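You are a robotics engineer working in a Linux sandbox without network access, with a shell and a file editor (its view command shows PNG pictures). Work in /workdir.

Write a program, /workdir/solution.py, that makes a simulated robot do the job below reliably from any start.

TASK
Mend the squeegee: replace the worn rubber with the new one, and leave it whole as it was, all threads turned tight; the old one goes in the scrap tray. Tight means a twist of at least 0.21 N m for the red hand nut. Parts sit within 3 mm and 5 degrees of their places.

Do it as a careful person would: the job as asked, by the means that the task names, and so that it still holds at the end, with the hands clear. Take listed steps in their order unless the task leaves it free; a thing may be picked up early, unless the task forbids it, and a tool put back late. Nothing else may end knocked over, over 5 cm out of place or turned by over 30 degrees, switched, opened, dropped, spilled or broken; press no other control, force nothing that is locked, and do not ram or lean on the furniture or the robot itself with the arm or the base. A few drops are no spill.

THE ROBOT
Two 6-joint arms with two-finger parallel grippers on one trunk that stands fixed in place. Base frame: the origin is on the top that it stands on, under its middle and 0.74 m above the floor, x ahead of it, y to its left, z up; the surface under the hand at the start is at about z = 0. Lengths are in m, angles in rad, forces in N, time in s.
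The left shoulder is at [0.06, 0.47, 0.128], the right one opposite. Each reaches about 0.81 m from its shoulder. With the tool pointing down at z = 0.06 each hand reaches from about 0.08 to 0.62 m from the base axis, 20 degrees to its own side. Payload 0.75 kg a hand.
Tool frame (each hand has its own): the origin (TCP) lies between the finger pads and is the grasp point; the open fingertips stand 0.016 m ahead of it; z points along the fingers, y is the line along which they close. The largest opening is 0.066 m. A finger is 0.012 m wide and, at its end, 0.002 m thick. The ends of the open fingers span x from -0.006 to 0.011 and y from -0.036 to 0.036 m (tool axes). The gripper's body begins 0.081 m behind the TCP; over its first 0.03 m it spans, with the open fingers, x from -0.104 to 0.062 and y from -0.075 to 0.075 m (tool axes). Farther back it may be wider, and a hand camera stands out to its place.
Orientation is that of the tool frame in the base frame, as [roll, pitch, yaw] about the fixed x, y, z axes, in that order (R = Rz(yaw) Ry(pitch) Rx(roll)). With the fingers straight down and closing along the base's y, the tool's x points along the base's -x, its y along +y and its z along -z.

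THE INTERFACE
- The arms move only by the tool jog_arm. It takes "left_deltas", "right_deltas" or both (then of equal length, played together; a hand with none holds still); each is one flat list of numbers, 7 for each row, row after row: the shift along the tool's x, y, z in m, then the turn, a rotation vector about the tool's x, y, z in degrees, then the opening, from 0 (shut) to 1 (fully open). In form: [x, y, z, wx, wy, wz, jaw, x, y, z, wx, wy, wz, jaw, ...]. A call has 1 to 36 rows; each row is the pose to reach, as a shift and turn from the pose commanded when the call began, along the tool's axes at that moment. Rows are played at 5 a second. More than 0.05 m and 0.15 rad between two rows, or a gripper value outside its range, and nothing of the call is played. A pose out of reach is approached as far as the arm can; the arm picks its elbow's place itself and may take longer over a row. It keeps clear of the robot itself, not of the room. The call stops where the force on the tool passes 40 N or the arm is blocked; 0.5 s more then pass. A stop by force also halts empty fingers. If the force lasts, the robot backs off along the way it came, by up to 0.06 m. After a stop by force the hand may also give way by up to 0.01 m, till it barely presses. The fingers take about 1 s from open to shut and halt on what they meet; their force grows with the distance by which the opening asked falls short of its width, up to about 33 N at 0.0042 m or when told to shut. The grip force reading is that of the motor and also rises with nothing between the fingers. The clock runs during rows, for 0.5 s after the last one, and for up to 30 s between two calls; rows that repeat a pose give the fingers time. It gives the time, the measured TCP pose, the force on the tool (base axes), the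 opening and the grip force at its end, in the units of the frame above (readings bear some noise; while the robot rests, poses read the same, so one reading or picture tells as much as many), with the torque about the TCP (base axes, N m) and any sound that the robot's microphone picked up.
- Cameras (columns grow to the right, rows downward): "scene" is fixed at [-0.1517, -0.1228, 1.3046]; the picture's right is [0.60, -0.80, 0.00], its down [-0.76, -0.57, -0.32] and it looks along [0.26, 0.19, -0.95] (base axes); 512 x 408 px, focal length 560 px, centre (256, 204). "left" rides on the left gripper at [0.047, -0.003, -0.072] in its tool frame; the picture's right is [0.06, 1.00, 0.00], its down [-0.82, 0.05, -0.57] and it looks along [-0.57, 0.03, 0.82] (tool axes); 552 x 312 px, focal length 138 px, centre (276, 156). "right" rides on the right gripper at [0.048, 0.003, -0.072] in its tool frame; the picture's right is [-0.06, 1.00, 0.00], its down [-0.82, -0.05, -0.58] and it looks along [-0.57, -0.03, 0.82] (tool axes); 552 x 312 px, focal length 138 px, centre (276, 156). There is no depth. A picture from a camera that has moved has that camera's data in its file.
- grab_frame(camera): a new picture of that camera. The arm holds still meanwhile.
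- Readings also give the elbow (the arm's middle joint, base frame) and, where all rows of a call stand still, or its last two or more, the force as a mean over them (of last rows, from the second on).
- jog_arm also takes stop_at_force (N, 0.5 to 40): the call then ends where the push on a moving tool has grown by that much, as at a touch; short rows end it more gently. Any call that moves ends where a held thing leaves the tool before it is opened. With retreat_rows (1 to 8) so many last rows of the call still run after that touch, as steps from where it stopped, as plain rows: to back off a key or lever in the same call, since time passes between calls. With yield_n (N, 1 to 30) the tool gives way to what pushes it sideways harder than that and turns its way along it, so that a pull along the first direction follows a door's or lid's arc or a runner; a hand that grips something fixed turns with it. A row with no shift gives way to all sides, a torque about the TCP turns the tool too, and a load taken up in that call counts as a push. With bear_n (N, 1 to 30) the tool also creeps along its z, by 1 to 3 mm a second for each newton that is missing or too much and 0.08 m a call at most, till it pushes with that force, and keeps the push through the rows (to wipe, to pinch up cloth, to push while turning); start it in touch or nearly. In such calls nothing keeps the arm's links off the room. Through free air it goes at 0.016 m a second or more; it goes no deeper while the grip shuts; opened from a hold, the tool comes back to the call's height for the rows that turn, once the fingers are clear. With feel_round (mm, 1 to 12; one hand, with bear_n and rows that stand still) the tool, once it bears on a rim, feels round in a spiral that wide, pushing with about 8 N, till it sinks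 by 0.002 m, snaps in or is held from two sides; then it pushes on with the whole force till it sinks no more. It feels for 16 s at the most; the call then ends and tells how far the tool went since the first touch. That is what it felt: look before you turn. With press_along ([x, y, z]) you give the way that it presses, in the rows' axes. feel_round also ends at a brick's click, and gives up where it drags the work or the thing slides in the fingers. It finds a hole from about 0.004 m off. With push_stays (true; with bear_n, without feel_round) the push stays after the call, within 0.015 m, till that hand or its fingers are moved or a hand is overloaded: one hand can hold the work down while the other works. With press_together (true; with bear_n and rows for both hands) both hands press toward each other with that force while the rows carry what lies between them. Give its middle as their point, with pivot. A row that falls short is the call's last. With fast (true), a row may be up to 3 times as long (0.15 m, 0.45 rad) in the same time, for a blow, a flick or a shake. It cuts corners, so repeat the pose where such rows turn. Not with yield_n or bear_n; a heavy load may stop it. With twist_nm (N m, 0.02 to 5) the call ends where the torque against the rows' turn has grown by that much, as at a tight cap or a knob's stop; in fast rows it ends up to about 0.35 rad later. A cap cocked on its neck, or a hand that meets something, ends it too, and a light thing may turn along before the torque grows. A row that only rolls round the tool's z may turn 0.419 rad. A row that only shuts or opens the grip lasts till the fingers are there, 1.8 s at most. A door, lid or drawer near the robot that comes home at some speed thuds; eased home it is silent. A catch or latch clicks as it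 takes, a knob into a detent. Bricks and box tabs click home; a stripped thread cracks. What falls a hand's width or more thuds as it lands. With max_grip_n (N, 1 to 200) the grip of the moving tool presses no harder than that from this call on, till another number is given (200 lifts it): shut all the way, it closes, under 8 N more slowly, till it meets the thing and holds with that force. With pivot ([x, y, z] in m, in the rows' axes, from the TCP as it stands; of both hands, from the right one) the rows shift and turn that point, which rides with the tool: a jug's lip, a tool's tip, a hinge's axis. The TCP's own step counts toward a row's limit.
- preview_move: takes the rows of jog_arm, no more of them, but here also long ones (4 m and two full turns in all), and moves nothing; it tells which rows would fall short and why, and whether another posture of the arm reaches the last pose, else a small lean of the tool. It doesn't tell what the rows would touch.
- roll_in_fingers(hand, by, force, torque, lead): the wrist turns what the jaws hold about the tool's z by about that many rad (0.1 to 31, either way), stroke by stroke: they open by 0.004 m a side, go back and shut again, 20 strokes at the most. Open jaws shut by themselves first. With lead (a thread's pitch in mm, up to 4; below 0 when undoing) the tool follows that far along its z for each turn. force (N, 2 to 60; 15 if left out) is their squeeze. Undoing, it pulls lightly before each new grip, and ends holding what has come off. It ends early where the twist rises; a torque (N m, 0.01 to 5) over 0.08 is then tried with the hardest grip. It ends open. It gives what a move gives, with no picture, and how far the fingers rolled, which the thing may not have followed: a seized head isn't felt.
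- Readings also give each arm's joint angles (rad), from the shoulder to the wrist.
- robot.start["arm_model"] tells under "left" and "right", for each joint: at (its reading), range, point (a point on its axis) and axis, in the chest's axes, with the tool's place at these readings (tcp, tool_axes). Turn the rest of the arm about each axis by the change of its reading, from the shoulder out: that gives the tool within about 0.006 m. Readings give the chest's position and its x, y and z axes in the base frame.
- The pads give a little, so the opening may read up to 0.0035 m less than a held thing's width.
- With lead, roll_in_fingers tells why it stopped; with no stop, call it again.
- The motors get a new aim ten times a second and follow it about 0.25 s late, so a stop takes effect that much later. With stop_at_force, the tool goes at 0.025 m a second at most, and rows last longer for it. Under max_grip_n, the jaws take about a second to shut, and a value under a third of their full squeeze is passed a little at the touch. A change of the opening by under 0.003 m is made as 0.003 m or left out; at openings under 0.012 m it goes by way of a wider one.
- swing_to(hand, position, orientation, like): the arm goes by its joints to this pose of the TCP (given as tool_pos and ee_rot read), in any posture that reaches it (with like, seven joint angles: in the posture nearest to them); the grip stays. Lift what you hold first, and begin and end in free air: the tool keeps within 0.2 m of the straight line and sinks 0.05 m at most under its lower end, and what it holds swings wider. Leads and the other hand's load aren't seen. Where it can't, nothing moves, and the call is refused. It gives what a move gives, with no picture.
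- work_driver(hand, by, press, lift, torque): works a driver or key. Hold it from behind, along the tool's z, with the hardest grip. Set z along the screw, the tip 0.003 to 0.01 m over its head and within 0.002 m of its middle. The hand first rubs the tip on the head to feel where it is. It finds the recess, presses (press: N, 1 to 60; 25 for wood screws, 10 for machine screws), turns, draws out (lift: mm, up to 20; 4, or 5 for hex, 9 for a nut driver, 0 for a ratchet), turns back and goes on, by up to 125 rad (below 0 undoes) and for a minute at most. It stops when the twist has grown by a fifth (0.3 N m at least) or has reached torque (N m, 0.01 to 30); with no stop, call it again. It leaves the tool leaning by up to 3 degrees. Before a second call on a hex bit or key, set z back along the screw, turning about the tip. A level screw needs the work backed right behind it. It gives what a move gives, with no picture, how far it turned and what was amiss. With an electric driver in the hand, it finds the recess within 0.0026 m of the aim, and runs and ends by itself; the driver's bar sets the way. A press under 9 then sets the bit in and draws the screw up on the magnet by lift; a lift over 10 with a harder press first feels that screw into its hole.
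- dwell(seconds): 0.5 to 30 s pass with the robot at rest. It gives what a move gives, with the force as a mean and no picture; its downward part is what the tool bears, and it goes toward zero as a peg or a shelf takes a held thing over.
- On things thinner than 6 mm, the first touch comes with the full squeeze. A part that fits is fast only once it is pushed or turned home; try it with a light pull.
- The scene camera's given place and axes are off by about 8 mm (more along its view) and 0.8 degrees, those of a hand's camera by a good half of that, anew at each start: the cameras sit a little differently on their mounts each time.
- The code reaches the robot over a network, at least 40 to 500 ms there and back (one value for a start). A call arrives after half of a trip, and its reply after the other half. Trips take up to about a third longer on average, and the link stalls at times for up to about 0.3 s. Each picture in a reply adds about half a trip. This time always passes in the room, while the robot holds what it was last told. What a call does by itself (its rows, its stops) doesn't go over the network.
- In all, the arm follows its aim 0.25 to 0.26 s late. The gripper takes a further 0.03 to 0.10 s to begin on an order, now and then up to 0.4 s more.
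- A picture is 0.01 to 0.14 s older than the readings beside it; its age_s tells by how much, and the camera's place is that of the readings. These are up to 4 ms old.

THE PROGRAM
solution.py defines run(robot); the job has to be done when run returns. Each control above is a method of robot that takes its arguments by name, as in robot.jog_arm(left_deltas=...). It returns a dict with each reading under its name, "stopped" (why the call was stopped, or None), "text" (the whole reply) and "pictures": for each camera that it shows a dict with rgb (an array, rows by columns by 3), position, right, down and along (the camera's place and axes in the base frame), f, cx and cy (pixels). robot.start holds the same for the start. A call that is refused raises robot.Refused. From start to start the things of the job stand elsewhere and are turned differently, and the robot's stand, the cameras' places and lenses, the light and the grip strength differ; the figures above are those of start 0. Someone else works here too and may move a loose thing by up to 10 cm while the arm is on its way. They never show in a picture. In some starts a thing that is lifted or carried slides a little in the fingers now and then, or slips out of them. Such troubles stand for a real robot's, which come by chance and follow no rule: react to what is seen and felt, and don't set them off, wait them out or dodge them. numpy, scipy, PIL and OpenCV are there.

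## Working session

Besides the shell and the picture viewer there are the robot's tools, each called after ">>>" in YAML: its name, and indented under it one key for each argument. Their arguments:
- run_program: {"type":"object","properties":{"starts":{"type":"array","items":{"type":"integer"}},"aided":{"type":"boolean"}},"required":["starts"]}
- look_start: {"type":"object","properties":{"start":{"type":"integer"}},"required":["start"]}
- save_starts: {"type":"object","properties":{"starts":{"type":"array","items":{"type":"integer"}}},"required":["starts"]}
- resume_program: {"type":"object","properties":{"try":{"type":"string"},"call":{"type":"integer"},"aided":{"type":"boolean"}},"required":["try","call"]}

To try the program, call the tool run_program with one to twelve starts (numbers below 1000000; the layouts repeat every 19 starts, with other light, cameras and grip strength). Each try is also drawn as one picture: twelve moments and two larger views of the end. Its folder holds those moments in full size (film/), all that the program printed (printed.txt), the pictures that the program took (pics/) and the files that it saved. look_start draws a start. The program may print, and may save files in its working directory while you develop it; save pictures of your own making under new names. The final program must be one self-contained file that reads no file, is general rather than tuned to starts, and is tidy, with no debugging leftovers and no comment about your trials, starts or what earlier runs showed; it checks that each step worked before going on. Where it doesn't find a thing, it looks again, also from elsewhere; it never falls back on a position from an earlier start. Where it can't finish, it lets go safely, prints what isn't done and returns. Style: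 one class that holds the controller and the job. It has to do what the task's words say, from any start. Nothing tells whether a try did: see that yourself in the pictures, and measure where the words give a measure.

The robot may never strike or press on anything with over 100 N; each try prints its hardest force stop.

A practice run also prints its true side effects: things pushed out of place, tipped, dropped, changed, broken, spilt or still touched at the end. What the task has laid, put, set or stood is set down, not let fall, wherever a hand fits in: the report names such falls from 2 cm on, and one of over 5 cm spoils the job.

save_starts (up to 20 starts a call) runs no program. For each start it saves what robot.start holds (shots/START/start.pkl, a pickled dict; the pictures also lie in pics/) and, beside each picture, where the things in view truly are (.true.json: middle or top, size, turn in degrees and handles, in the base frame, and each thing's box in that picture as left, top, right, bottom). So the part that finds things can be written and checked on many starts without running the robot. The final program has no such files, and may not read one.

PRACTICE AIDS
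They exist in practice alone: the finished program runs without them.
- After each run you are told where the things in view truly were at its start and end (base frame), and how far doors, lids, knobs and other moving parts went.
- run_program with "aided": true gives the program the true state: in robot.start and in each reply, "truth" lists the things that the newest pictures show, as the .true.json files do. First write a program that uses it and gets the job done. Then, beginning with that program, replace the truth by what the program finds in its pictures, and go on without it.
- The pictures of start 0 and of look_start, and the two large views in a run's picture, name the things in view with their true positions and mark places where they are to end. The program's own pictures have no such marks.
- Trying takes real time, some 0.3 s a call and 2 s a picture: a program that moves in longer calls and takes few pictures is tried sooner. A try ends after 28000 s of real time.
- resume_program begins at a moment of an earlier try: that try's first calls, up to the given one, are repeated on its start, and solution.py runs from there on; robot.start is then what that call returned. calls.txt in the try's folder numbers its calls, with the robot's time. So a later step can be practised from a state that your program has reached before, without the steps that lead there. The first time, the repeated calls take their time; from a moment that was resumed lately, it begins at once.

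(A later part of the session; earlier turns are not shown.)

```bash
cd /workdir && cat src/c_arm.py
```

```text
# The robot.

SIDES = {'left': 1, 'right': -1}
JOINTS = [0, 1, 3, 4, 5, 6]
SLACK = np.array([3.5, 9, 6, 2.5, 1.5, 5]) * 1e-3      # how far each joint's aim must lead before it moves
WOBBLE = np.array([.0009] * 3 + [.004] * 3)            # the part of the hand's error that changes from place to place
OPEN, WRIST = .0659, 2.9
PLAY = .014                                            # how much wider than a thing the fingers come down on it
CRUISE = .088                                          # at this height hand and load clear the squeegee
POSTS = [((0, 0), .05), ((.06, .47), .1), ((.06, -.47), .1)]
TIP = np.array([3.85, 0, 12.3]) * MM
FINGER_EDGES = np.array([[[8.7, 2.05, 12.3], [17, 20.1, -28.7]], [[8.7, 0, 12.3], [-1, .1, 12.3]],
                         [[-1, .1, 12.3], [-17.95, 4.83, -33.7]]]) * MM
SLIDE = np.array([4 * MM, .7 * MM, 3 * MM, DEG, 5 * DEG, DEG])      # how a held thing may have shifted, in tool axes
AROUND = np.array([(0, 0, 0)] + [(r * np.cos(a), r * np.sin(a), 0) for r in (.003, .008) for a in np.arange(5) * 72 * DEG])
CLEAR = .75                                            # a match of this merit leaves no doubt
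ATTITUDES = [(0, 0), (180, 0), *product((90, 45, 135), range(0, 360, 45))]      # tilt and yaw in which a nut may lie
HANGS = [(0, 0), (.012, 15), (.024, 15), (.024, 0)], [(.007, 0)]      # height and lean of a long part, or a nut, on the studs
TIGHT = .21


class Mender:
    """Controls the two arms, one at a time, and does the job. A step that fails raises RuntimeError."""

    def __init__(self, robot):
        self.robot, self.now = robot, robot.start
        self.arms = [self.new_arm(name, side, robot.start) for name, side in SIDES.items()]
        # For each arm: joint offsets, a shift and a wobble. Last: shift and turn of the frame that the cradle defines.
        spread = np.r_[.015, .01, .01, .04, .025, .055, [.003] * 3, [.0007] * 3, [.004] * 3]
        self.error, self.doubt = np.zeros(33), np.diag(np.r_[spread, spread, 1e-4, 1e-4, 1e-4] ** 2)
        self.anchor = np.array([.25, 0, 0])
        self.at = {}            # poses of the things that are known; that of the held one is in the tool frame
        self.lost = {}          # where things that have to be found again were last seen
        self.booked = {}        # table room kept free for a thing
        self.failed = []        # tool poses at which the last grasps went wrong
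        self.gripped = None     # what the fingers are shut on
        self.held = None        # the same, once it is lifted
        self.girth = 0.0        # how wide that is between the fingers
        for self.arm in self.arms:
            self.observe(self.error_map(self.arm, self.joints())[:3], np.zeros(3), np.eye(3) * .005 ** 2)

    @staticmethod
    def new_arm(name, side, start):
        """An arm's model and state. The right arm's joints are counted the way of the left one's."""
        model, sense = start['arm_model'][name], np.array([side, 1, 1, side, 1, side])
        zero, axes, points, limits = (np.array(model[key])[JOINTS] for key in ('at', 'axis', 'point', 'range'))
        tool = pose(model['tcp'], Rotation.from_matrix(np.transpose(model['tool_axes'])).as_matrix())
        return SimpleNamespace(name=name, side=side, sense=sense, zero=sense * zero, axes=sense[:, None] * axes,
                               points=points, limits=limits, tool=tool, chest=pose(start['chest position']),
                               foot=points[0, :2], first=15 * (side < 0), jaw=1.0, lead=np.zeros(6), way=np.zeros(6),
                               slack=SLACK.copy(), mount=None, blind=None, eye=np.eye(4), parked=False)

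    # Where the hand is

    def reading(self, key):
        return self.now[f'{self.arm.name}_{key}']

    def read_pose(self):
        return pose(self.reading('tool_pos'), Rotation.from_euler('xyz', self.reading('ee_rot')).as_matrix())

    @staticmethod
    def forward(arm, angles):
        """The tool's pose as the motors would read it, and its Jacobian."""
        T, axes, points = arm.chest, [], []
        for angle, axis, point in zip(angles - arm.zero, arm.axes, arm.points):
            axes.append(T[:3, :3] @ axis)
            points.append(apply(T, point))
            R = spin(axes[-1] * angle)
            T = pose(points[-1] - R @ points[-1], R) @ T
        T = T @ arm.tool
        return T, np.hstack([np.cross(axes, T[:3, 3] - np.array(points)), axes]).T

    def inverse(self, arm, T, angles):
        for _ in range(25):
            reached, J = self.forward(arm, angles)
            miss = gap(T, reached)
            if abs(miss).max() < 1e-5:
                return angles
            change = np.linalg.solve(J.T @ J + 1e-7 * np.eye(6), J.T @ miss)
            angles = angles + change * min(1, .4 / abs(change).max())
        raise RuntimeError('a pose is out of reach')

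    def joints(self):
        return self.inverse(self.arm, self.read_pose(), self.arm.sense * np.array(self.reading('joint angles'))[JOINTS])

    def error_map(self, arm, angles):
        """How the filter's state moves the true tool away from the read one."""
        T, J = self.forward(arm, angles)
        H = np.zeros((6, 33))
        H[:, arm.first:arm.first + 15] = np.c_[J, np.eye(6)[:, :3], np.eye(6)]
        H[:2, 30:32] = np.eye(2)
        H[:, 32] = np.r_[np.cross((0, 0, 1), T[:3, 3] - self.anchor), 0, 0, 1]
        return H

    def observe(self, H, surprise, noise):
        gain = self.doubt @ H.T @ np.linalg.inv(H @ self.doubt @ H.T + noise)
        self.error, self.doubt = self.error + gain @ surprise, self.doubt - gain @ H @ self.doubt

    def tool(self):
        return nudged(self.read_pose(), self.error_map(self.arm, self.joints()) @ self.error)

    def aim(self, arm, T, angles):
        """Joint readings at which the tool truly is at T."""
        for _ in range(2):
            angles = self.inverse(arm, nudged(T, -self.error_map(arm, angles) @ self.error), angles)
        return angles

    def posture(self, arm, T):
        """As aim, but with the elbow up and all joints within their range."""
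        out = (T[:3, 3] - .2 * T[:3, 2])[:2] - arm.foot
        angles = np.array([-np.arctan2(out[1], out[0]), .2, 1.4, 0, 1.4, 0])
        across = self.forward(arm, angles)[0][:3, 0]
        angles[5] = np.arctan2(across @ T[:3, 1], across @ T[:3, 0])
        angles = self.aim(arm, T, angles)
        angles[5] = (angles[5] + np.pi) % (2 * np.pi) - np.pi
        if (angles < arm.limits[:, 0] + .03).any() or (angles > arm.limits[:, 1] - .03).any():
            raise RuntimeError('a pose is beyond the joints')
        return angles

    # Moving

    def send(self, rows, **options):
        self.arm.parked = False
        deltas = [float(value) for row in rows for value in (*row, self.arm.jaw)]
        self.now = self.robot.jog_arm(**{f'{self.arm.name}_deltas': deltas}, **options)
        stopped = self.now['stopped']
        if stopped:
            self.arm.lead = np.zeros(6)
        if self.held and not self.grips():
            name, self.held, self.gripped = self.held, None, None
            self.lost[name] = self.tool() @ self.at.pop(name)
            raise RuntimeError(f'the {name} slipped out of the fingers')
        if stopped and 'twist_nm' not in options:
            raise RuntimeError(stopped)

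    def play(self, aims):
        """Takes the arm through these joint aims, of which the first is the present one."""
        poses = [self.forward(self.arm, aims[0])[0]]
        for before, after in zip(aims, aims[1:] + aims[-1:]):
            move = gap(self.forward(self.arm, after)[0], poses[-1])
            parts = int(max(size(move[:3]) / .04, size(move[3:]) / .125)) + 1
            poses += [self.forward(self.arm, angles)[0] for angles in np.linspace(before, after, parts + 1)[1:]]
        for k in range(0, len(poses) - 1, 20):
            moves = [gap(inv(poses[k]) @ T, np.eye(4)) for T in poses[k + 1:k + 21]]
            self.send([(*move[:3], *np.degrees(move[3:])) for move in moves])

    def step(self, goal, share=1.0, free=True):
        """One straight move towards the goal, each joint's aim leading by the slack of its friction."""
        arm, here, start = self.arm, self.tool(), self.joints()
        goal = nudged(here, gap(goal, here) * share) if share < 1 else goal
        end = self.posture(arm, goal)
        swing = np.arccos(np.clip(here[:3, 2] @ goal[:3, 2], -1, 1))
        motion = np.r_[goal[:3, 3] - here[:3, 3], np.cross(here[:3, 2], goal[:3, 2]) / np.sinc(swing / np.pi)]
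        count = int(max(size(motion[:3]) / .027, (abs(end - start)[[0, 3, 5]].sum() + size(motion[3:])) / .1)) + 1
        way_points, angles = [], start
        for k in range(1, count):
            angles = self.aim(arm, nudged(here, motion * k / count), angles)
            way_points.append(np.r_[angles[:5], start[5] + (end[5] - start[5]) * k / count])
        lead, aims = arm.lead, [start + arm.lead]
        for before, after in zip([start] + way_points, way_points + [end]):
            way = np.sign(after - before) * (abs(after - before) > np.array([5, 5, 5, 10, 10, 15]) * 1e-4)
            lead = np.where(way != 0, way * np.maximum(arm.slack, way * lead), lead)
            aims.append(after + lead)
        self.play(aims)
        reached = self.joints()
        lead = aims[-1] - reached
        if free:
            moved = (way * (reached - start) > 1.5e-3) | (abs(after - before) > .01)
            learnt = np.clip(arm.slack + .15 * (way * lead - arm.slack), .6 * SLACK, 1.8 * SLACK)
            arm.slack = np.where(moved & (way * arm.way < 0) & (count == 1), learnt, arm.slack)
            lead = np.where(moved, way * arm.slack, np.clip(lead, -2.5 * arm.slack, 2.5 * arm.slack))
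            arm.way = np.where(moved, way, arm.way)
        arm.lead = lead

    def settle(self, goal, tolerance=.001):
        for k in range(7):
            miss = gap(goal, self.tool())
            if size(miss[:3]) < tolerance and size(miss[3:]) < 12 * tolerance:
                return
            self.step(goal, share=.7 if k else 1)

    def aloft(self, T):
        """The tool pose, raised till hand and load clear all that lies on the table."""
        top = max([STUD_TOP + .02 * bool(self.lost)]
                  + [apply(U, CORNERS[name])[:, 2].max() for name, U in self.at.items() if name != self.held])
        bottom = apply(T, skin(OPEN))[:, 2].min()
        if self.held:
            bottom = min(bottom, lowest(self.held, T @ self.at[self.held]))
        return lifted(T, max(0, CRUISE - T[2, 3], top + .012 - bottom))

    def rise(self):
        goal = self.aloft(self.tool())
        if goal[2, 3] > self.tool()[2, 3] + .005:
            self.step(goal)

    def travel(self, goal):
        """Goes up, across and to the goal, or to a safe height over it. A long load is turned where it has room."""
        self.rise()
        here, goal = self.tool(), self.aloft(goal)
        if self.held and self.held not in NUTS and abs(gap(goal, here)[5]) > 25 * DEG:
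            height = max(here[2, 3], goal[2, 3])
            places = [np.array([x, self.arm.side * y, height]) for x in (.2, .24) for y in np.arange(0, .31, .05)]
            place = min(places, key=lambda p: size(p - here[:3, 3]) + size(p - goal[:3, 3]) / 2)
            self.step(pose(place, here[:3, :3]))
            self.step(pose(place, goal[:3, :3]))
        self.step(goal)

    def sink(self, goal, depth=0.0, stride=.002):
        """Feels its way down till it is this deep under the goal or something bears the hand. Gives the height left."""
        height, owed, forces = self.tool()[2, 3] - goal[2, 3], 0, [2]
        for _ in range(60):
            if height < .0006 - depth:
                break
            asked = min(stride, height + depth + .0003)
            self.step(lifted(goal, height - asked), free=False)
            done = height - (self.tool()[2, 3] - goal[2, 3])
            height, force = height - done, self.reading('ft_force')[2]
            owed = max(0, asked - done) + (owed if done < asked / 2 else 0)
            if owed > .006 or (owed > .0025 and force > np.median(forces) + 4.5):
                break
            if done > asked / 2:
                forces.append(force)
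        return height

    def roll(self, to, lead=0.0, pace=.4, **options):
        """Rolls the wrist to this angle, following a thread of this lead. Gives the angle rolled, clockwise from above."""
        arm, start = self.arm, self.joints()
        count = int(abs(start[5] - to) / pace) + 1
        angles = np.r_[1:count + 1, count] * (start[5] - to) / count
        advances = lead * angles / (2 * np.pi)
        aim = self.inverse(arm, self.read_pose() @ pose((0, 0, advances[-1])), start) + arm.lead
        aim[5] += to - start[5]
        self.send([(0, 0, advance, 0, 0, np.degrees(angle)) for advance, angle in zip(advances, angles)], **options)
        if not self.now['stopped']:
            arm.lead = aim - self.joints()
        return start[5] - self.joints()[5]

    def jaws(self, width, **options):
        """Moves the fingers. Before they let go, the arm stops pushing, so that it does not jump."""
        arm = self.arm
        if self.gripped:
            self.play([self.joints() + arm.lead, self.joints()])
            arm.lead = np.zeros(6)
        aim = self.joints() + arm.lead
        arm.jaw, self.gripped = min(1.0, width / OPEN), None
        self.send([(0,) * 6] * 3, **options)
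        arm.lead = aim - self.joints()

    def grips(self):
        return -.005 < self.reading('width') - self.girth < .003

    def park(self):
        if not self.arm.parked:
            self.travel(downward(.28, .38 * self.arm.side, .25))
            self.arm.parked = True

    def use(self, arm):
        """Makes this arm the working one, with the other out of its way."""
        for self.arm in self.arms:
            if self.arm is not arm:
                self.park()
        self.arm = arm

    def nearest_arm(self, point):
        return min(self.arms, key=lambda arm: size(point[:2] - arm.foot))

    def facing(self, point, height):
        """The tool over a point, with its camera towards the shoulder."""
        out = point[:2] - self.arm.foot
        return downward(*point[:2], height, np.arctan2(out[1], out[0]))
```

```bash
cd /workdir && cat src/e_job.py
```

```text
    # Planning

    def room(self, points, name):
        """How far these points keep, seen from above, from the robot's posts and from all things but the named one."""
        gaps = [size(points[:, :2] - centre).min() - radius for centre, radius in POSTS]
        for other, T in [*self.at.items(), *self.booked.items()]:
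            if other not in (name, self.held):
                local = apply(inv(T), points)[:, :2]
                gaps.append(size(local - np.clip(local, *BOUNDS[other][:, :2])).min())
        return min(gaps)

    def free_spot(self, name, arms):
        """The handiest place on the bare table that these arms reach."""
        here, (low, high) = self.place(name), BOUNDS[name]
        footprint = np.array(list(product(np.linspace(low[0], high[0], 3), np.linspace(low[1], high[1], 11), [0])))
        yaws, spots = [0] if name in NUTS else np.radians([0, 25, -25, 50, -50, 75, -75]), []
        for x, y in product(np.arange(.06, FAR, .02), np.arange(-.44, .45, .02)):
            for yaw in yaws if all(.2 < size((x, y) - arm.foot) < .54 for arm in arms) else ():
                points = apply(flat(x, y, 0, yaw), footprint)
                room = self.room(points, name)
                if room > .008 and points[:, 0].max() < FAR:
                    cramped = np.maximum(0, [.085 - room, .055 - room, .028 - room, .16 - np.hypot(x, y)]) @ (2, 3, 20, 3)
                    spots.append((size((x, y) - here[:2, 3]) + .1 * abs(yaw) + cramped, x, y, 0, yaw))
        if not spots:
            raise RuntimeError(f'the table has no room for the {name}')
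        return flat(*min(spots)[1:])

    def stopovers(self, name, crews):
        """Poses on the table, each in reach of one of these sets of arms, at which a thing may be let go; the level ones first."""
        spots = [self.free_spot(name, arms) for arms in crews]
        for angle, spot in product((0, 20, 90, 180) if name in NUTS else (0, 55, -55), spots):
            yield tipped(name, spot, angle * DEG, heading(spot))

    def strain(self, arm, T, name, width):
        """How awkward a tool pose at a thing is for an arm, with the fingers this wide; endless where it is impossible."""
        body = skin(width)[:, 2] < -.08
        points = apply(T, skin(width)) - np.outer(body, (0, 0, .008))
        if tilt(T) < 122 * DEG or points[:, 2].min() < -.001:
            return np.inf
        room = min(np.min([size(points[:, :2] - centre) - radius + .018 * body for centre, radius in POSTS]),
                   (FAR + .078 + .6 * points[body, 2] - points[body, 0]).min())
        tops = self.tops((points + AROUND[:, None]).reshape(-1, 3), name).reshape(len(AROUND), -1)
        clear = (points[:, 2] - tops).min(1)
        if room < 0 or clear[0] < -.002:
            return np.inf
        try:
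            angles = self.posture(arm, T)
            self.posture(arm, lifted(T, max(0, CRUISE - T[2, 3])))
        except RuntimeError:
            return np.inf
        cramped = 300 * max(0, .0015 - clear[0]) + .8 * (clear[1:6].min() < -.003) + .3 * (clear[6:].min() < -.003)
        return (.1 * abs(angles[5]) + 20 * max(0, abs(angles[5]) - 2.8) + 4 * max(0, 1 - angles[2])
                + 4 * max(0, .5 - angles[4]) + 40 * max(0, .048 - room) + 2 * size(T[:2, 2]) + cramped)

    def grasps(self, name):
        """Tool poses at which the fingers would hold a thing, each with what speaks against it, the best first."""
        T, options = self.at[name], []
        if name in NUTS:
            base = flat(*middle(name, T), np.arctan2(T[1, 2], T[0, 2]) if size(T[:2, 2]) > .1 else heading(T))
            for yaw, lean, depth in product(range(0, 360, 45), (0, 12, -12, 24, -24, 35, -35, 44, -44, -52), (5.3, 3, 1)):
                tool = base @ downward(0, 0, 0, yaw * DEG, lean * DEG) @ pose(-TIP + (TIP[0] * (lean == 0), 0, depth * MM))
                if abs(tool[:3, 1] @ T[:3, 2]) < .2:
                    options.append((abs(lean) / 30 + (5.3 - depth) / 5, tool))
        else:
            (low, high), x = BOUNDS[name], MARKS[name][1][0]
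            by_edges = [(0, pose((x, 0, .002))), (1, pose((x, 0, .005)))]
            by_faces = [(1, pose((edge - side * .014, 0, high[2] / 2), spin((0, side * np.pi / 2, 0))))
                        for side, edge in ((-1, low[0]), (1, high[0]))]
            holds, leans, places = by_edges if tilt(T) < 42 * DEG else by_faces, (0, 12, -12, 24, -24, -36), range(-75, 76, 25)
            for (cost, hold), yaw, lean, along in product(holds, (90, -90), leans, places):
                tool = T @ hold @ downward(0, along * MM, abs(lean) / 9 * MM, yaw * DEG, lean * DEG) @ pose(-TIP)
                options.append((cost + abs(lean) / 15 + abs(along) / 20, tool))
        options = [(cost + 1.5 * sum(size(gap(tool, bad) * (1, 1, 1, .05, .05, .05)) < .012 for bad in self.failed), tool)
                   for cost, tool in options]
        return sorted(options, key=lambda option: option[0])

    def plan(self, name, goal):
        """The arm and the grasp (the tool's pose in the thing's frame) that serve best at both ends, if any does."""
        best, ends, upright = (np.inf, None, None), alike(name, goal), .9 if lowest(name, goal) > .019 else .55
        for (cost, tool), arm in product(self.grasps(name), self.arms):
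            if cost > best[0] - .3:
                break
            grasp = inv(self.at[name]) @ tool
            tools, width = [T @ grasp for T in ends if (T @ grasp)[2, 2] < -upright], girth(name, grasp) + PLAY
            cost += self.strain(arm, tool, name, width) if tools else np.inf
            if cost < best[0]:
                slant = min(abs(T[2, 1]) for T in tools) + .05
                cost += min(self.strain(arm, T, name, width) for T in tools if abs(T[2, 1]) < slant)
                best = min(best, (cost, arm, grasp), key=lambda option: option[0])
        return best[1:]

    # Handling

    def height(self, name):
        """How far a part is above its place on the handle."""
        return (inv(self.at['handle'] @ SEATS[name]) @ self.place(name))[2, 3]

    def on_studs(self, name):
        if name not in self.at:
            return False
        T, seat = self.place(name), self.at['handle'] @ SEATS[name]
        miss = gap(T, seat)
        square = tilt(T) < 12 * DEG if name in NUTS else size(miss[3:]) < 5 * DEG
        return square and size(miss[:2]) < .004 and -.003 < miss[2] < .012

    def in_tray(self, name):
        corners = apply(inv(self.at['tray']) @ self.at[name], CORNERS[name])
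        return (abs(corners) < BOUNDS['tray'][1] + (.002, .002, .006)).all()

    def hooked(self, name):
        """Whether a hole of a part is at a stud."""
        apart = apply(self.place(name), HOLES * (name not in NUTS))[:, None] - apply(self.at['handle'], HOLES)
        return size(apart[..., :2]).min() < .008

    def close_on(self, name):
        self.jaws(0, max_grip_n=200)
        if not self.grips():
            self.jaws(self.girth + PLAY)
            raise RuntimeError(f'the fingers missed the {name}')
        self.gripped = name

    def take(self, name):
        """Lifts what the fingers have closed on; off the studs level and in short steps, watching that the handle stays."""
        start, T = self.tool(), self.at[name]
        self.at[name], self.held, seen = inv(start) @ T, name, 0
        if name not in NUTS and self.hooked(name) and tilt(T) > 3 * DEG and self.girth > .02:
            start = nudged(start, np.r_[0, 0, 0, np.cross(T[:3, 2], (0, 0, 1))], max(apply(T, HOLES), key=lambda hole: hole[2]))
        bottom = lowest(name, start @ self.at[name])
        over = size(gap(T, self.at['handle'])[:2]) < .1 and bottom > .015
        for height in np.arange(.009, STUD_TOP + .017 - bottom, .01) if over else ():
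            self.step(lifted(start, height - .005))
            self.step(lifted(start, height))
            result = self.match(self.snap(), {'handle': leeway(1, .5, 3, 2)})
            seen = max(seen, result.share['handle'])
            if result.places['handle'][2, 3] > .003 or result.share['handle'] < seen - .45:
                self.sink(start)
                self.release()
                raise RuntimeError(f'the {name} sticks on the studs')
        self.rise()

    def release(self):
        name, T = self.held, self.place(self.held)
        self.at[name], self.held = T, None
        self.jaws(self.girth + PLAY / 2 + .001)

    def pick(self, name, arm, grasp):
        """Takes a thing up. Tells False where it is no longer there."""
        self.use(arm)
        self.failed.append(self.at[name] @ grasp)
        self.travel(self.at[name] @ grasp)
        self.jaws(OPEN)
        if not self.still_there(name):
            return False
        self.girth = girth(name, grasp)
        self.jaws(self.girth + PLAY)
        self.settle(lifted(self.at[name] @ grasp, .022), .0015)
        if not self.still_there(name):
            return False
        short = self.sink(self.at[name] @ grasp, stride=.005)
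        if short > .004:
            raise RuntimeError(f'the fingers met something beside the {name}')
        self.look()
        if short < .001:
            self.settle(self.at[name] @ grasp, .0012)
        self.close_on(name)
        self.still_there(name)
        self.take(name)
        self.failed.clear()
        return True

    def still_there(self, name):
        seated = self.on_studs(name)
        result = self.look({name: leeway(2, 1) if seated else self.freedom(name, self.at[name])})
        return result.share[name] > .4 if seated else result.sure[name] > .45

    def shove(self, name):
        """Pushes a thing some way, a long one along its length, out from where the fingers have no room to hold it."""
        T, length, options = self.at[name], BOUNDS[name][1, 1], []
        ways = reversals(name, T)
        if name in NUTS:
            ways = [flat(*middle(name, T)[:2], lowest(name, T) + .003, yaw * DEG) for yaw in range(0, 360, 30)]
        for way in ways if not self.hooked(name) else ():
            ends = apply(way, np.array([(MARKS[name][1][0], y - length, .002) for y in (-.018, .06)]))
            ahead = apply(way, np.array([(x, length + y, .003) for x in BOUNDS[name][:, 0] for y in np.arange(0, .08, .005)]))
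            blocked = np.mean(self.tops(ahead, name) > ahead[:, 2]) + (ahead[:, 0].max() > FAR + .02)
            blocked += any(size(ahead[:, :2] - centre).min() < radius for centre, radius in POSTS)
            for arm, yaw, lean in product(self.arms, range(0, 360, 90), (0, 35, -35)):
                tools = [downward(x, y, max(z, 0) + .002 + abs(lean) * 1e-4, heading(way) + yaw * DEG, lean * DEG) @ pose(-TIP)
                         for x, y, z in ends]
                options.append((sum(self.strain(arm, tool, name, 0) for tool in tools) + 10 * blocked, arm, tools))
        cost, arm, (start, end) = min(options + [(1e6, None, (T, T))], key=lambda option: option[0])
        self.failed.clear()
        if not arm:
            raise RuntimeError(f'the {name} is out of reach')
        self.use(arm)
        self.travel(start)
        self.jaws(0)
        self.look()
        self.settle(lifted(start, .02), .002)
        self.lost[name] = self.at.pop(name)
        for share in np.linspace(0, 1, 14)[1:] if self.sink(start, stride=.005) < .004 else ():
            goal = nudged(start, gap(end, start) * share)
            self.step(goal, free=False)
            if size(gap(goal, self.tool())[:3]) > .007:
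                self.step(nudged(self.tool(), gap(start, end) / 10))
                break
        self.rise()

    def fetch(self, name, goal):
        """Takes a thing up so that it can be put at the goal; by way of the table if it must change hands or be turned."""
        for _ in range(8):
            if not self.on_studs(name):
                self.find(name)
            for spot in chain([goal], self.stopovers(name, [[self.nearest_arm(goal[:3, 3])], self.arms])):
                arm, grasp = self.plan(name, spot)
                if arm:
                    break
            if not arm or (len(self.failed) > 1 and not self.hooked(name)):
                self.shove(name)
            elif not self.pick(name, arm, grasp):
                self.lost[name] = self.at.pop(name)
            elif spot is goal:
                return
            else:
                self.lay(spot)
        raise RuntimeError(f'the {name} cannot be got hold of')

    def check_grasp(self):
        """Sees how the held thing sits in the fingers now."""
        name, view, results = self.held, self.snap(), []
        for scale in (1, 1, 2, 3):
            results.append(self.match(view, {name: SLIDE * scale}))
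            best = max(results, key=lambda result: result.sure[name] + result.share[name])
            if best.sure[name] > .9 - .1 * len(results):
                break
        if best.sure[name] + best.share[name] < 1:
            raise RuntimeError(f'the {name} cannot be made out in the fingers')
        self.adopt(best)
        return best

    def handiest(self, poses):
        """Of these poses for the held thing, the one that suits the arm best."""
        grasp, width = inv(self.at[self.held]), self.girth + PLAY
        return min(poses, key=lambda T: self.strain(self.arm, T @ grasp, self.held, width) + 5 * abs((T @ grasp)[2, 1]))

    def put(self, base, seat, rim=0.0):
        """Sets the held thing down at a seat on the base, past studs or walls whose rim is this far above that seat."""
        name = self.held
        seat = inv(self.at[base]) @ self.handiest(alike(name, self.at[base] @ seat))

        def goal():
            return self.at[base] @ seat @ inv(self.at[name])

        for k in range(7):
            self.travel(goal()) if k == 0 else self.step(lifted(goal(), rim + .012))
            if self.check_grasp().share[base] < .5 and base == 'tray':
                raise RuntimeError('the tray is not where it was')
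            aside = flat(np.cos(2.4 * k) * MM, np.sin(2.4 * k) * MM, 0) if k > 1 else np.eye(4)
            self.settle(lifted(goal(), rim + .007), .0015)
            self.check_grasp()
            self.settle(lifted(aside @ goal(), rim + .004), .0008 if base == 'handle' else .002)
            if rim > .008:
                if self.sink(lifted(aside @ goal(), rim - .004)) > .002 or self.sink(lifted(goal(), .003), stride=.004) > .002:
                    continue
            if self.sink(aside @ goal(), depth=.003 * (base == 'handle')) < (.002 if base == 'handle' else .004):
                break
            if base == 'cradle':
                raise RuntimeError(f'something lies under the {name}')
        else:
            raise RuntimeError(f'the {name} does not go into its place')
        self.release()
        T, seat = self.at[name], self.at[base] @ seat
        self.at[name] = flat(*T[:2, 3], seat[2, 3], heading(T)) if tilt(seat) < 25 * DEG else T

    def lay(self, spot):
        self.put('cradle', inv(self.at['cradle']) @ spot)
        self.rise()

    # The nuts

    def clasp(self, nut, wrist):
        """Winds the wrist to this angle with the fingers open, and grips a nut on its stud squarely."""
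        if size(gap(self.tool(), self.at[nut])[:2]) > .01 or self.tool()[2, 3] > CRUISE - .01:
            self.use(self.nearest_arm(self.at[nut][:3, 3]))
            self.travel(self.facing(self.at[nut][:3, 3], CRUISE))
        self.girth = girth(nut, np.eye(4))
        self.jaws(self.girth + PLAY)
        self.roll(wrist)
        self.see_nut(nut)
        goal = downward(*self.at[nut][:3, 3] + (0, 0, .018), heading(self.tool()))
        if self.tool()[2, 3] > goal[2, 3] + .008:
            self.settle(lifted(goal, .015), .0015)
            self.sink(goal, stride=.005)
            self.see_nut(nut)
            goal[:3, 3] = self.at[nut][:3, 3] + (0, 0, .018)
        self.settle(goal)
        self.close_on(nut)

    def see_nut(self, nut):
        if self.look({nut: leeway(1, z=1.5)}).share[nut] < .4 or not self.on_studs(nut):
            self.lost[nut] = self.at.pop(nut)
            raise RuntimeError(f'the {nut} is not on its stud')
        return self.height(nut)

    def unscrew(self, nut):
        """Turns a nut till it is through its thread and lifts it off."""
        to_go = THREAD - self.height(nut) + PITCH / 3
        for _ in range(14):
            self.clasp(nut, -WRIST)
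            to_go += PITCH * self.roll(WRIST, PITCH) / (2 * np.pi)
            if self.see_nut(nut) > THREAD - (.0015 if to_go < 0 else .00025):
                return self.take(nut)
        raise RuntimeError(f'the {nut} does not come off')

    def screw(self, nut):
        """Runs a nut down its stud and tightens it."""
        drags = [.15]
        for _ in range(16):
            self.clasp(nut, WRIST)
            height = self.height(nut)
            if height > THREAD - .002:
                self.sink(self.tool(), depth=.003, stride=.0015)
            pace = .4 if height > 2 * PITCH else .1
            for wrist in (-WRIST,) if pace > .1 else (0, -WRIST):
                self.roll(wrist, PITCH, pace, twist_nm=.15)
                if self.now['stopped'] or self.reading('moment')[2] > np.median(drags) + .2:
                    twist = self.tighten(np.median(drags))
                    if twist > 1.2 * TIGHT:
                        self.jaws(self.girth + PLAY)
                        if self.see_nut(nut) < .0015:
                            return
                        self.unscrew(nut)
                        raise RuntimeError(f'the {nut} jammed above the bar')
                else:
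                    drags.append(self.reading('moment')[2])
        raise RuntimeError(f'the {nut} does not get tight')

    def tighten(self, drag):
        """Turns on in small steps while the twist grows. Gives the twist reached, beyond the wrist's own drag."""
        twists = [0]
        while twists[-1] < 1.7 * TIGHT and len(twists) < 16 and self.joints()[5] > -WRIST - .05:
            self.roll(self.joints()[5] - .05)
            twists.append(self.reading('moment')[2] - drag)
        return max(twists)

    # The job

    def survey(self):
        """Tunes each hand on the squeegee, and then puts the frame where both of them have it."""
        self.at = {}
        for arm in self.arms:
            self.use(arm)
            self.calibrate()
            self.find_squeegee()
        back = nudged(np.eye(4), -np.r_[self.error[30:32], 0, 0, 0, self.error[32]], self.anchor)
        self.at = {name: back @ T for name, T in self.at.items()}
        self.error[30:] = 0

    def make_room(self):
        for name in ('new rubber', 'tray'):
            self.find(name)
        self.booked['clamp bar'] = self.free_spot('clamp bar', [self.nearest_arm(self.at['handle'][:3, 3])])

    def take_off(self, name):
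        """Takes a nut or the bar off the studs and sets it aside."""
        self.booked.pop(name, None)
        if not self.on_studs(name):
            self.find(name)
            if lowest(name, self.at[name]) < .002 and self.room(apply(self.at[name], CORNERS[name]), name) > .03:
                return
        spot = self.free_spot(name, [self.nearest_arm(self.at[name][:3, 3])])
        if name in NUTS and self.on_studs(name):
            self.unscrew(name)
        else:
            self.fetch(name, spot)
        self.lay(spot)

    def scrap(self, name):
        """Lays a thing in the tray, and sees that it is in there."""
        seat = flat(-MARKS[name][1][0], 0, TRAY_FLOOR)
        self.find('tray')
        if not self.on_studs(name):
            self.find(name)
            if self.in_tray(name) and (self.failed or not self.plan(name, self.at['tray'] @ seat)[0]):
                return
        self.fetch(name, self.at['tray'] @ seat)
        self.put('tray', seat, BOUNDS['tray'][1, 2] - TRAY_FLOOR)
        self.find('tray')
        self.find(name)
        if not self.in_tray(name):
            raise RuntimeError(f'the {name} is not in the tray')

    def put_on(self, name):
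        """Puts a part on the studs; a nut is then screwed tight."""
        if name in self.lost:
            self.find(name)
        if not self.on_studs(name) or (name not in NUTS and self.height(name) > .002):
            seat = lifted(SEATS[name], THREAD - .0003) if name in NUTS else SEATS[name]
            self.fetch(name, self.at['handle'] @ seat)
            self.put('handle', seat, STUD_TOP - seat[2, 3])
        if name in NUTS:
            self.screw(name)
        self.rise()
        result = self.look({name: leeway(1.5, 1, 1.5, 1)})
        if result.share[name] < .4 or not self.on_studs(name) or self.height(name) > .002:
            self.lost[name] = self.at.pop(name)
            raise RuntimeError(f'the {name} does not sit in its place')

    def let_go(self):
        """Gets the hand free and clear, setting down what it holds."""
        if self.held:
            name = self.held
            goal = self.handiest([T for way in self.stopovers(name, [[self.arm]]) for T in alike(name, way)]) @ inv(self.at[name])
            self.travel(goal)
            self.sink(goal, depth=.01, stride=.003)
            self.release()
            self.lost[name] = self.at.pop(name)
        elif self.arm.jaw == 0:
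            self.jaws(min(OPEN, self.reading('width') + .012))
        self.rise()

    def persist(self, step, *names):
        """Does a step, and begins it anew when it goes wrong. Tells whether it got done."""
        for _ in range(10):
            try:
                self.let_go()
                step(*names)
                return True
            except (RuntimeError, LookupError, ValueError, self.robot.Refused) as trouble:
                print(f'{step.__name__.replace("_", " ")} {" ".join(names)}: {trouble}')
        return False

    def withdraw(self):
        self.park()

    def mend(self):
        steps = [(self.survey,), (self.make_room,), *[(self.take_off, name) for name in (*NUTS, 'clamp bar')], (self.scrap, 'worn rubber'),
                 *[(self.put_on, name) for name in ('new rubber', 'clamp bar', *NUTS)]]
        while steps and self.persist(*steps[0]):
            steps.pop(0)
        self.persist(self.withdraw)
        undone = [' '.join([step.__name__.replace('_', ' '), *names]) for step, *names in steps]
        print('Not done: ' + ', '.join(undone) + '.' if undone else 'The squeegee is mended.')


def run(robot):
    Mender(robot).mend()
```

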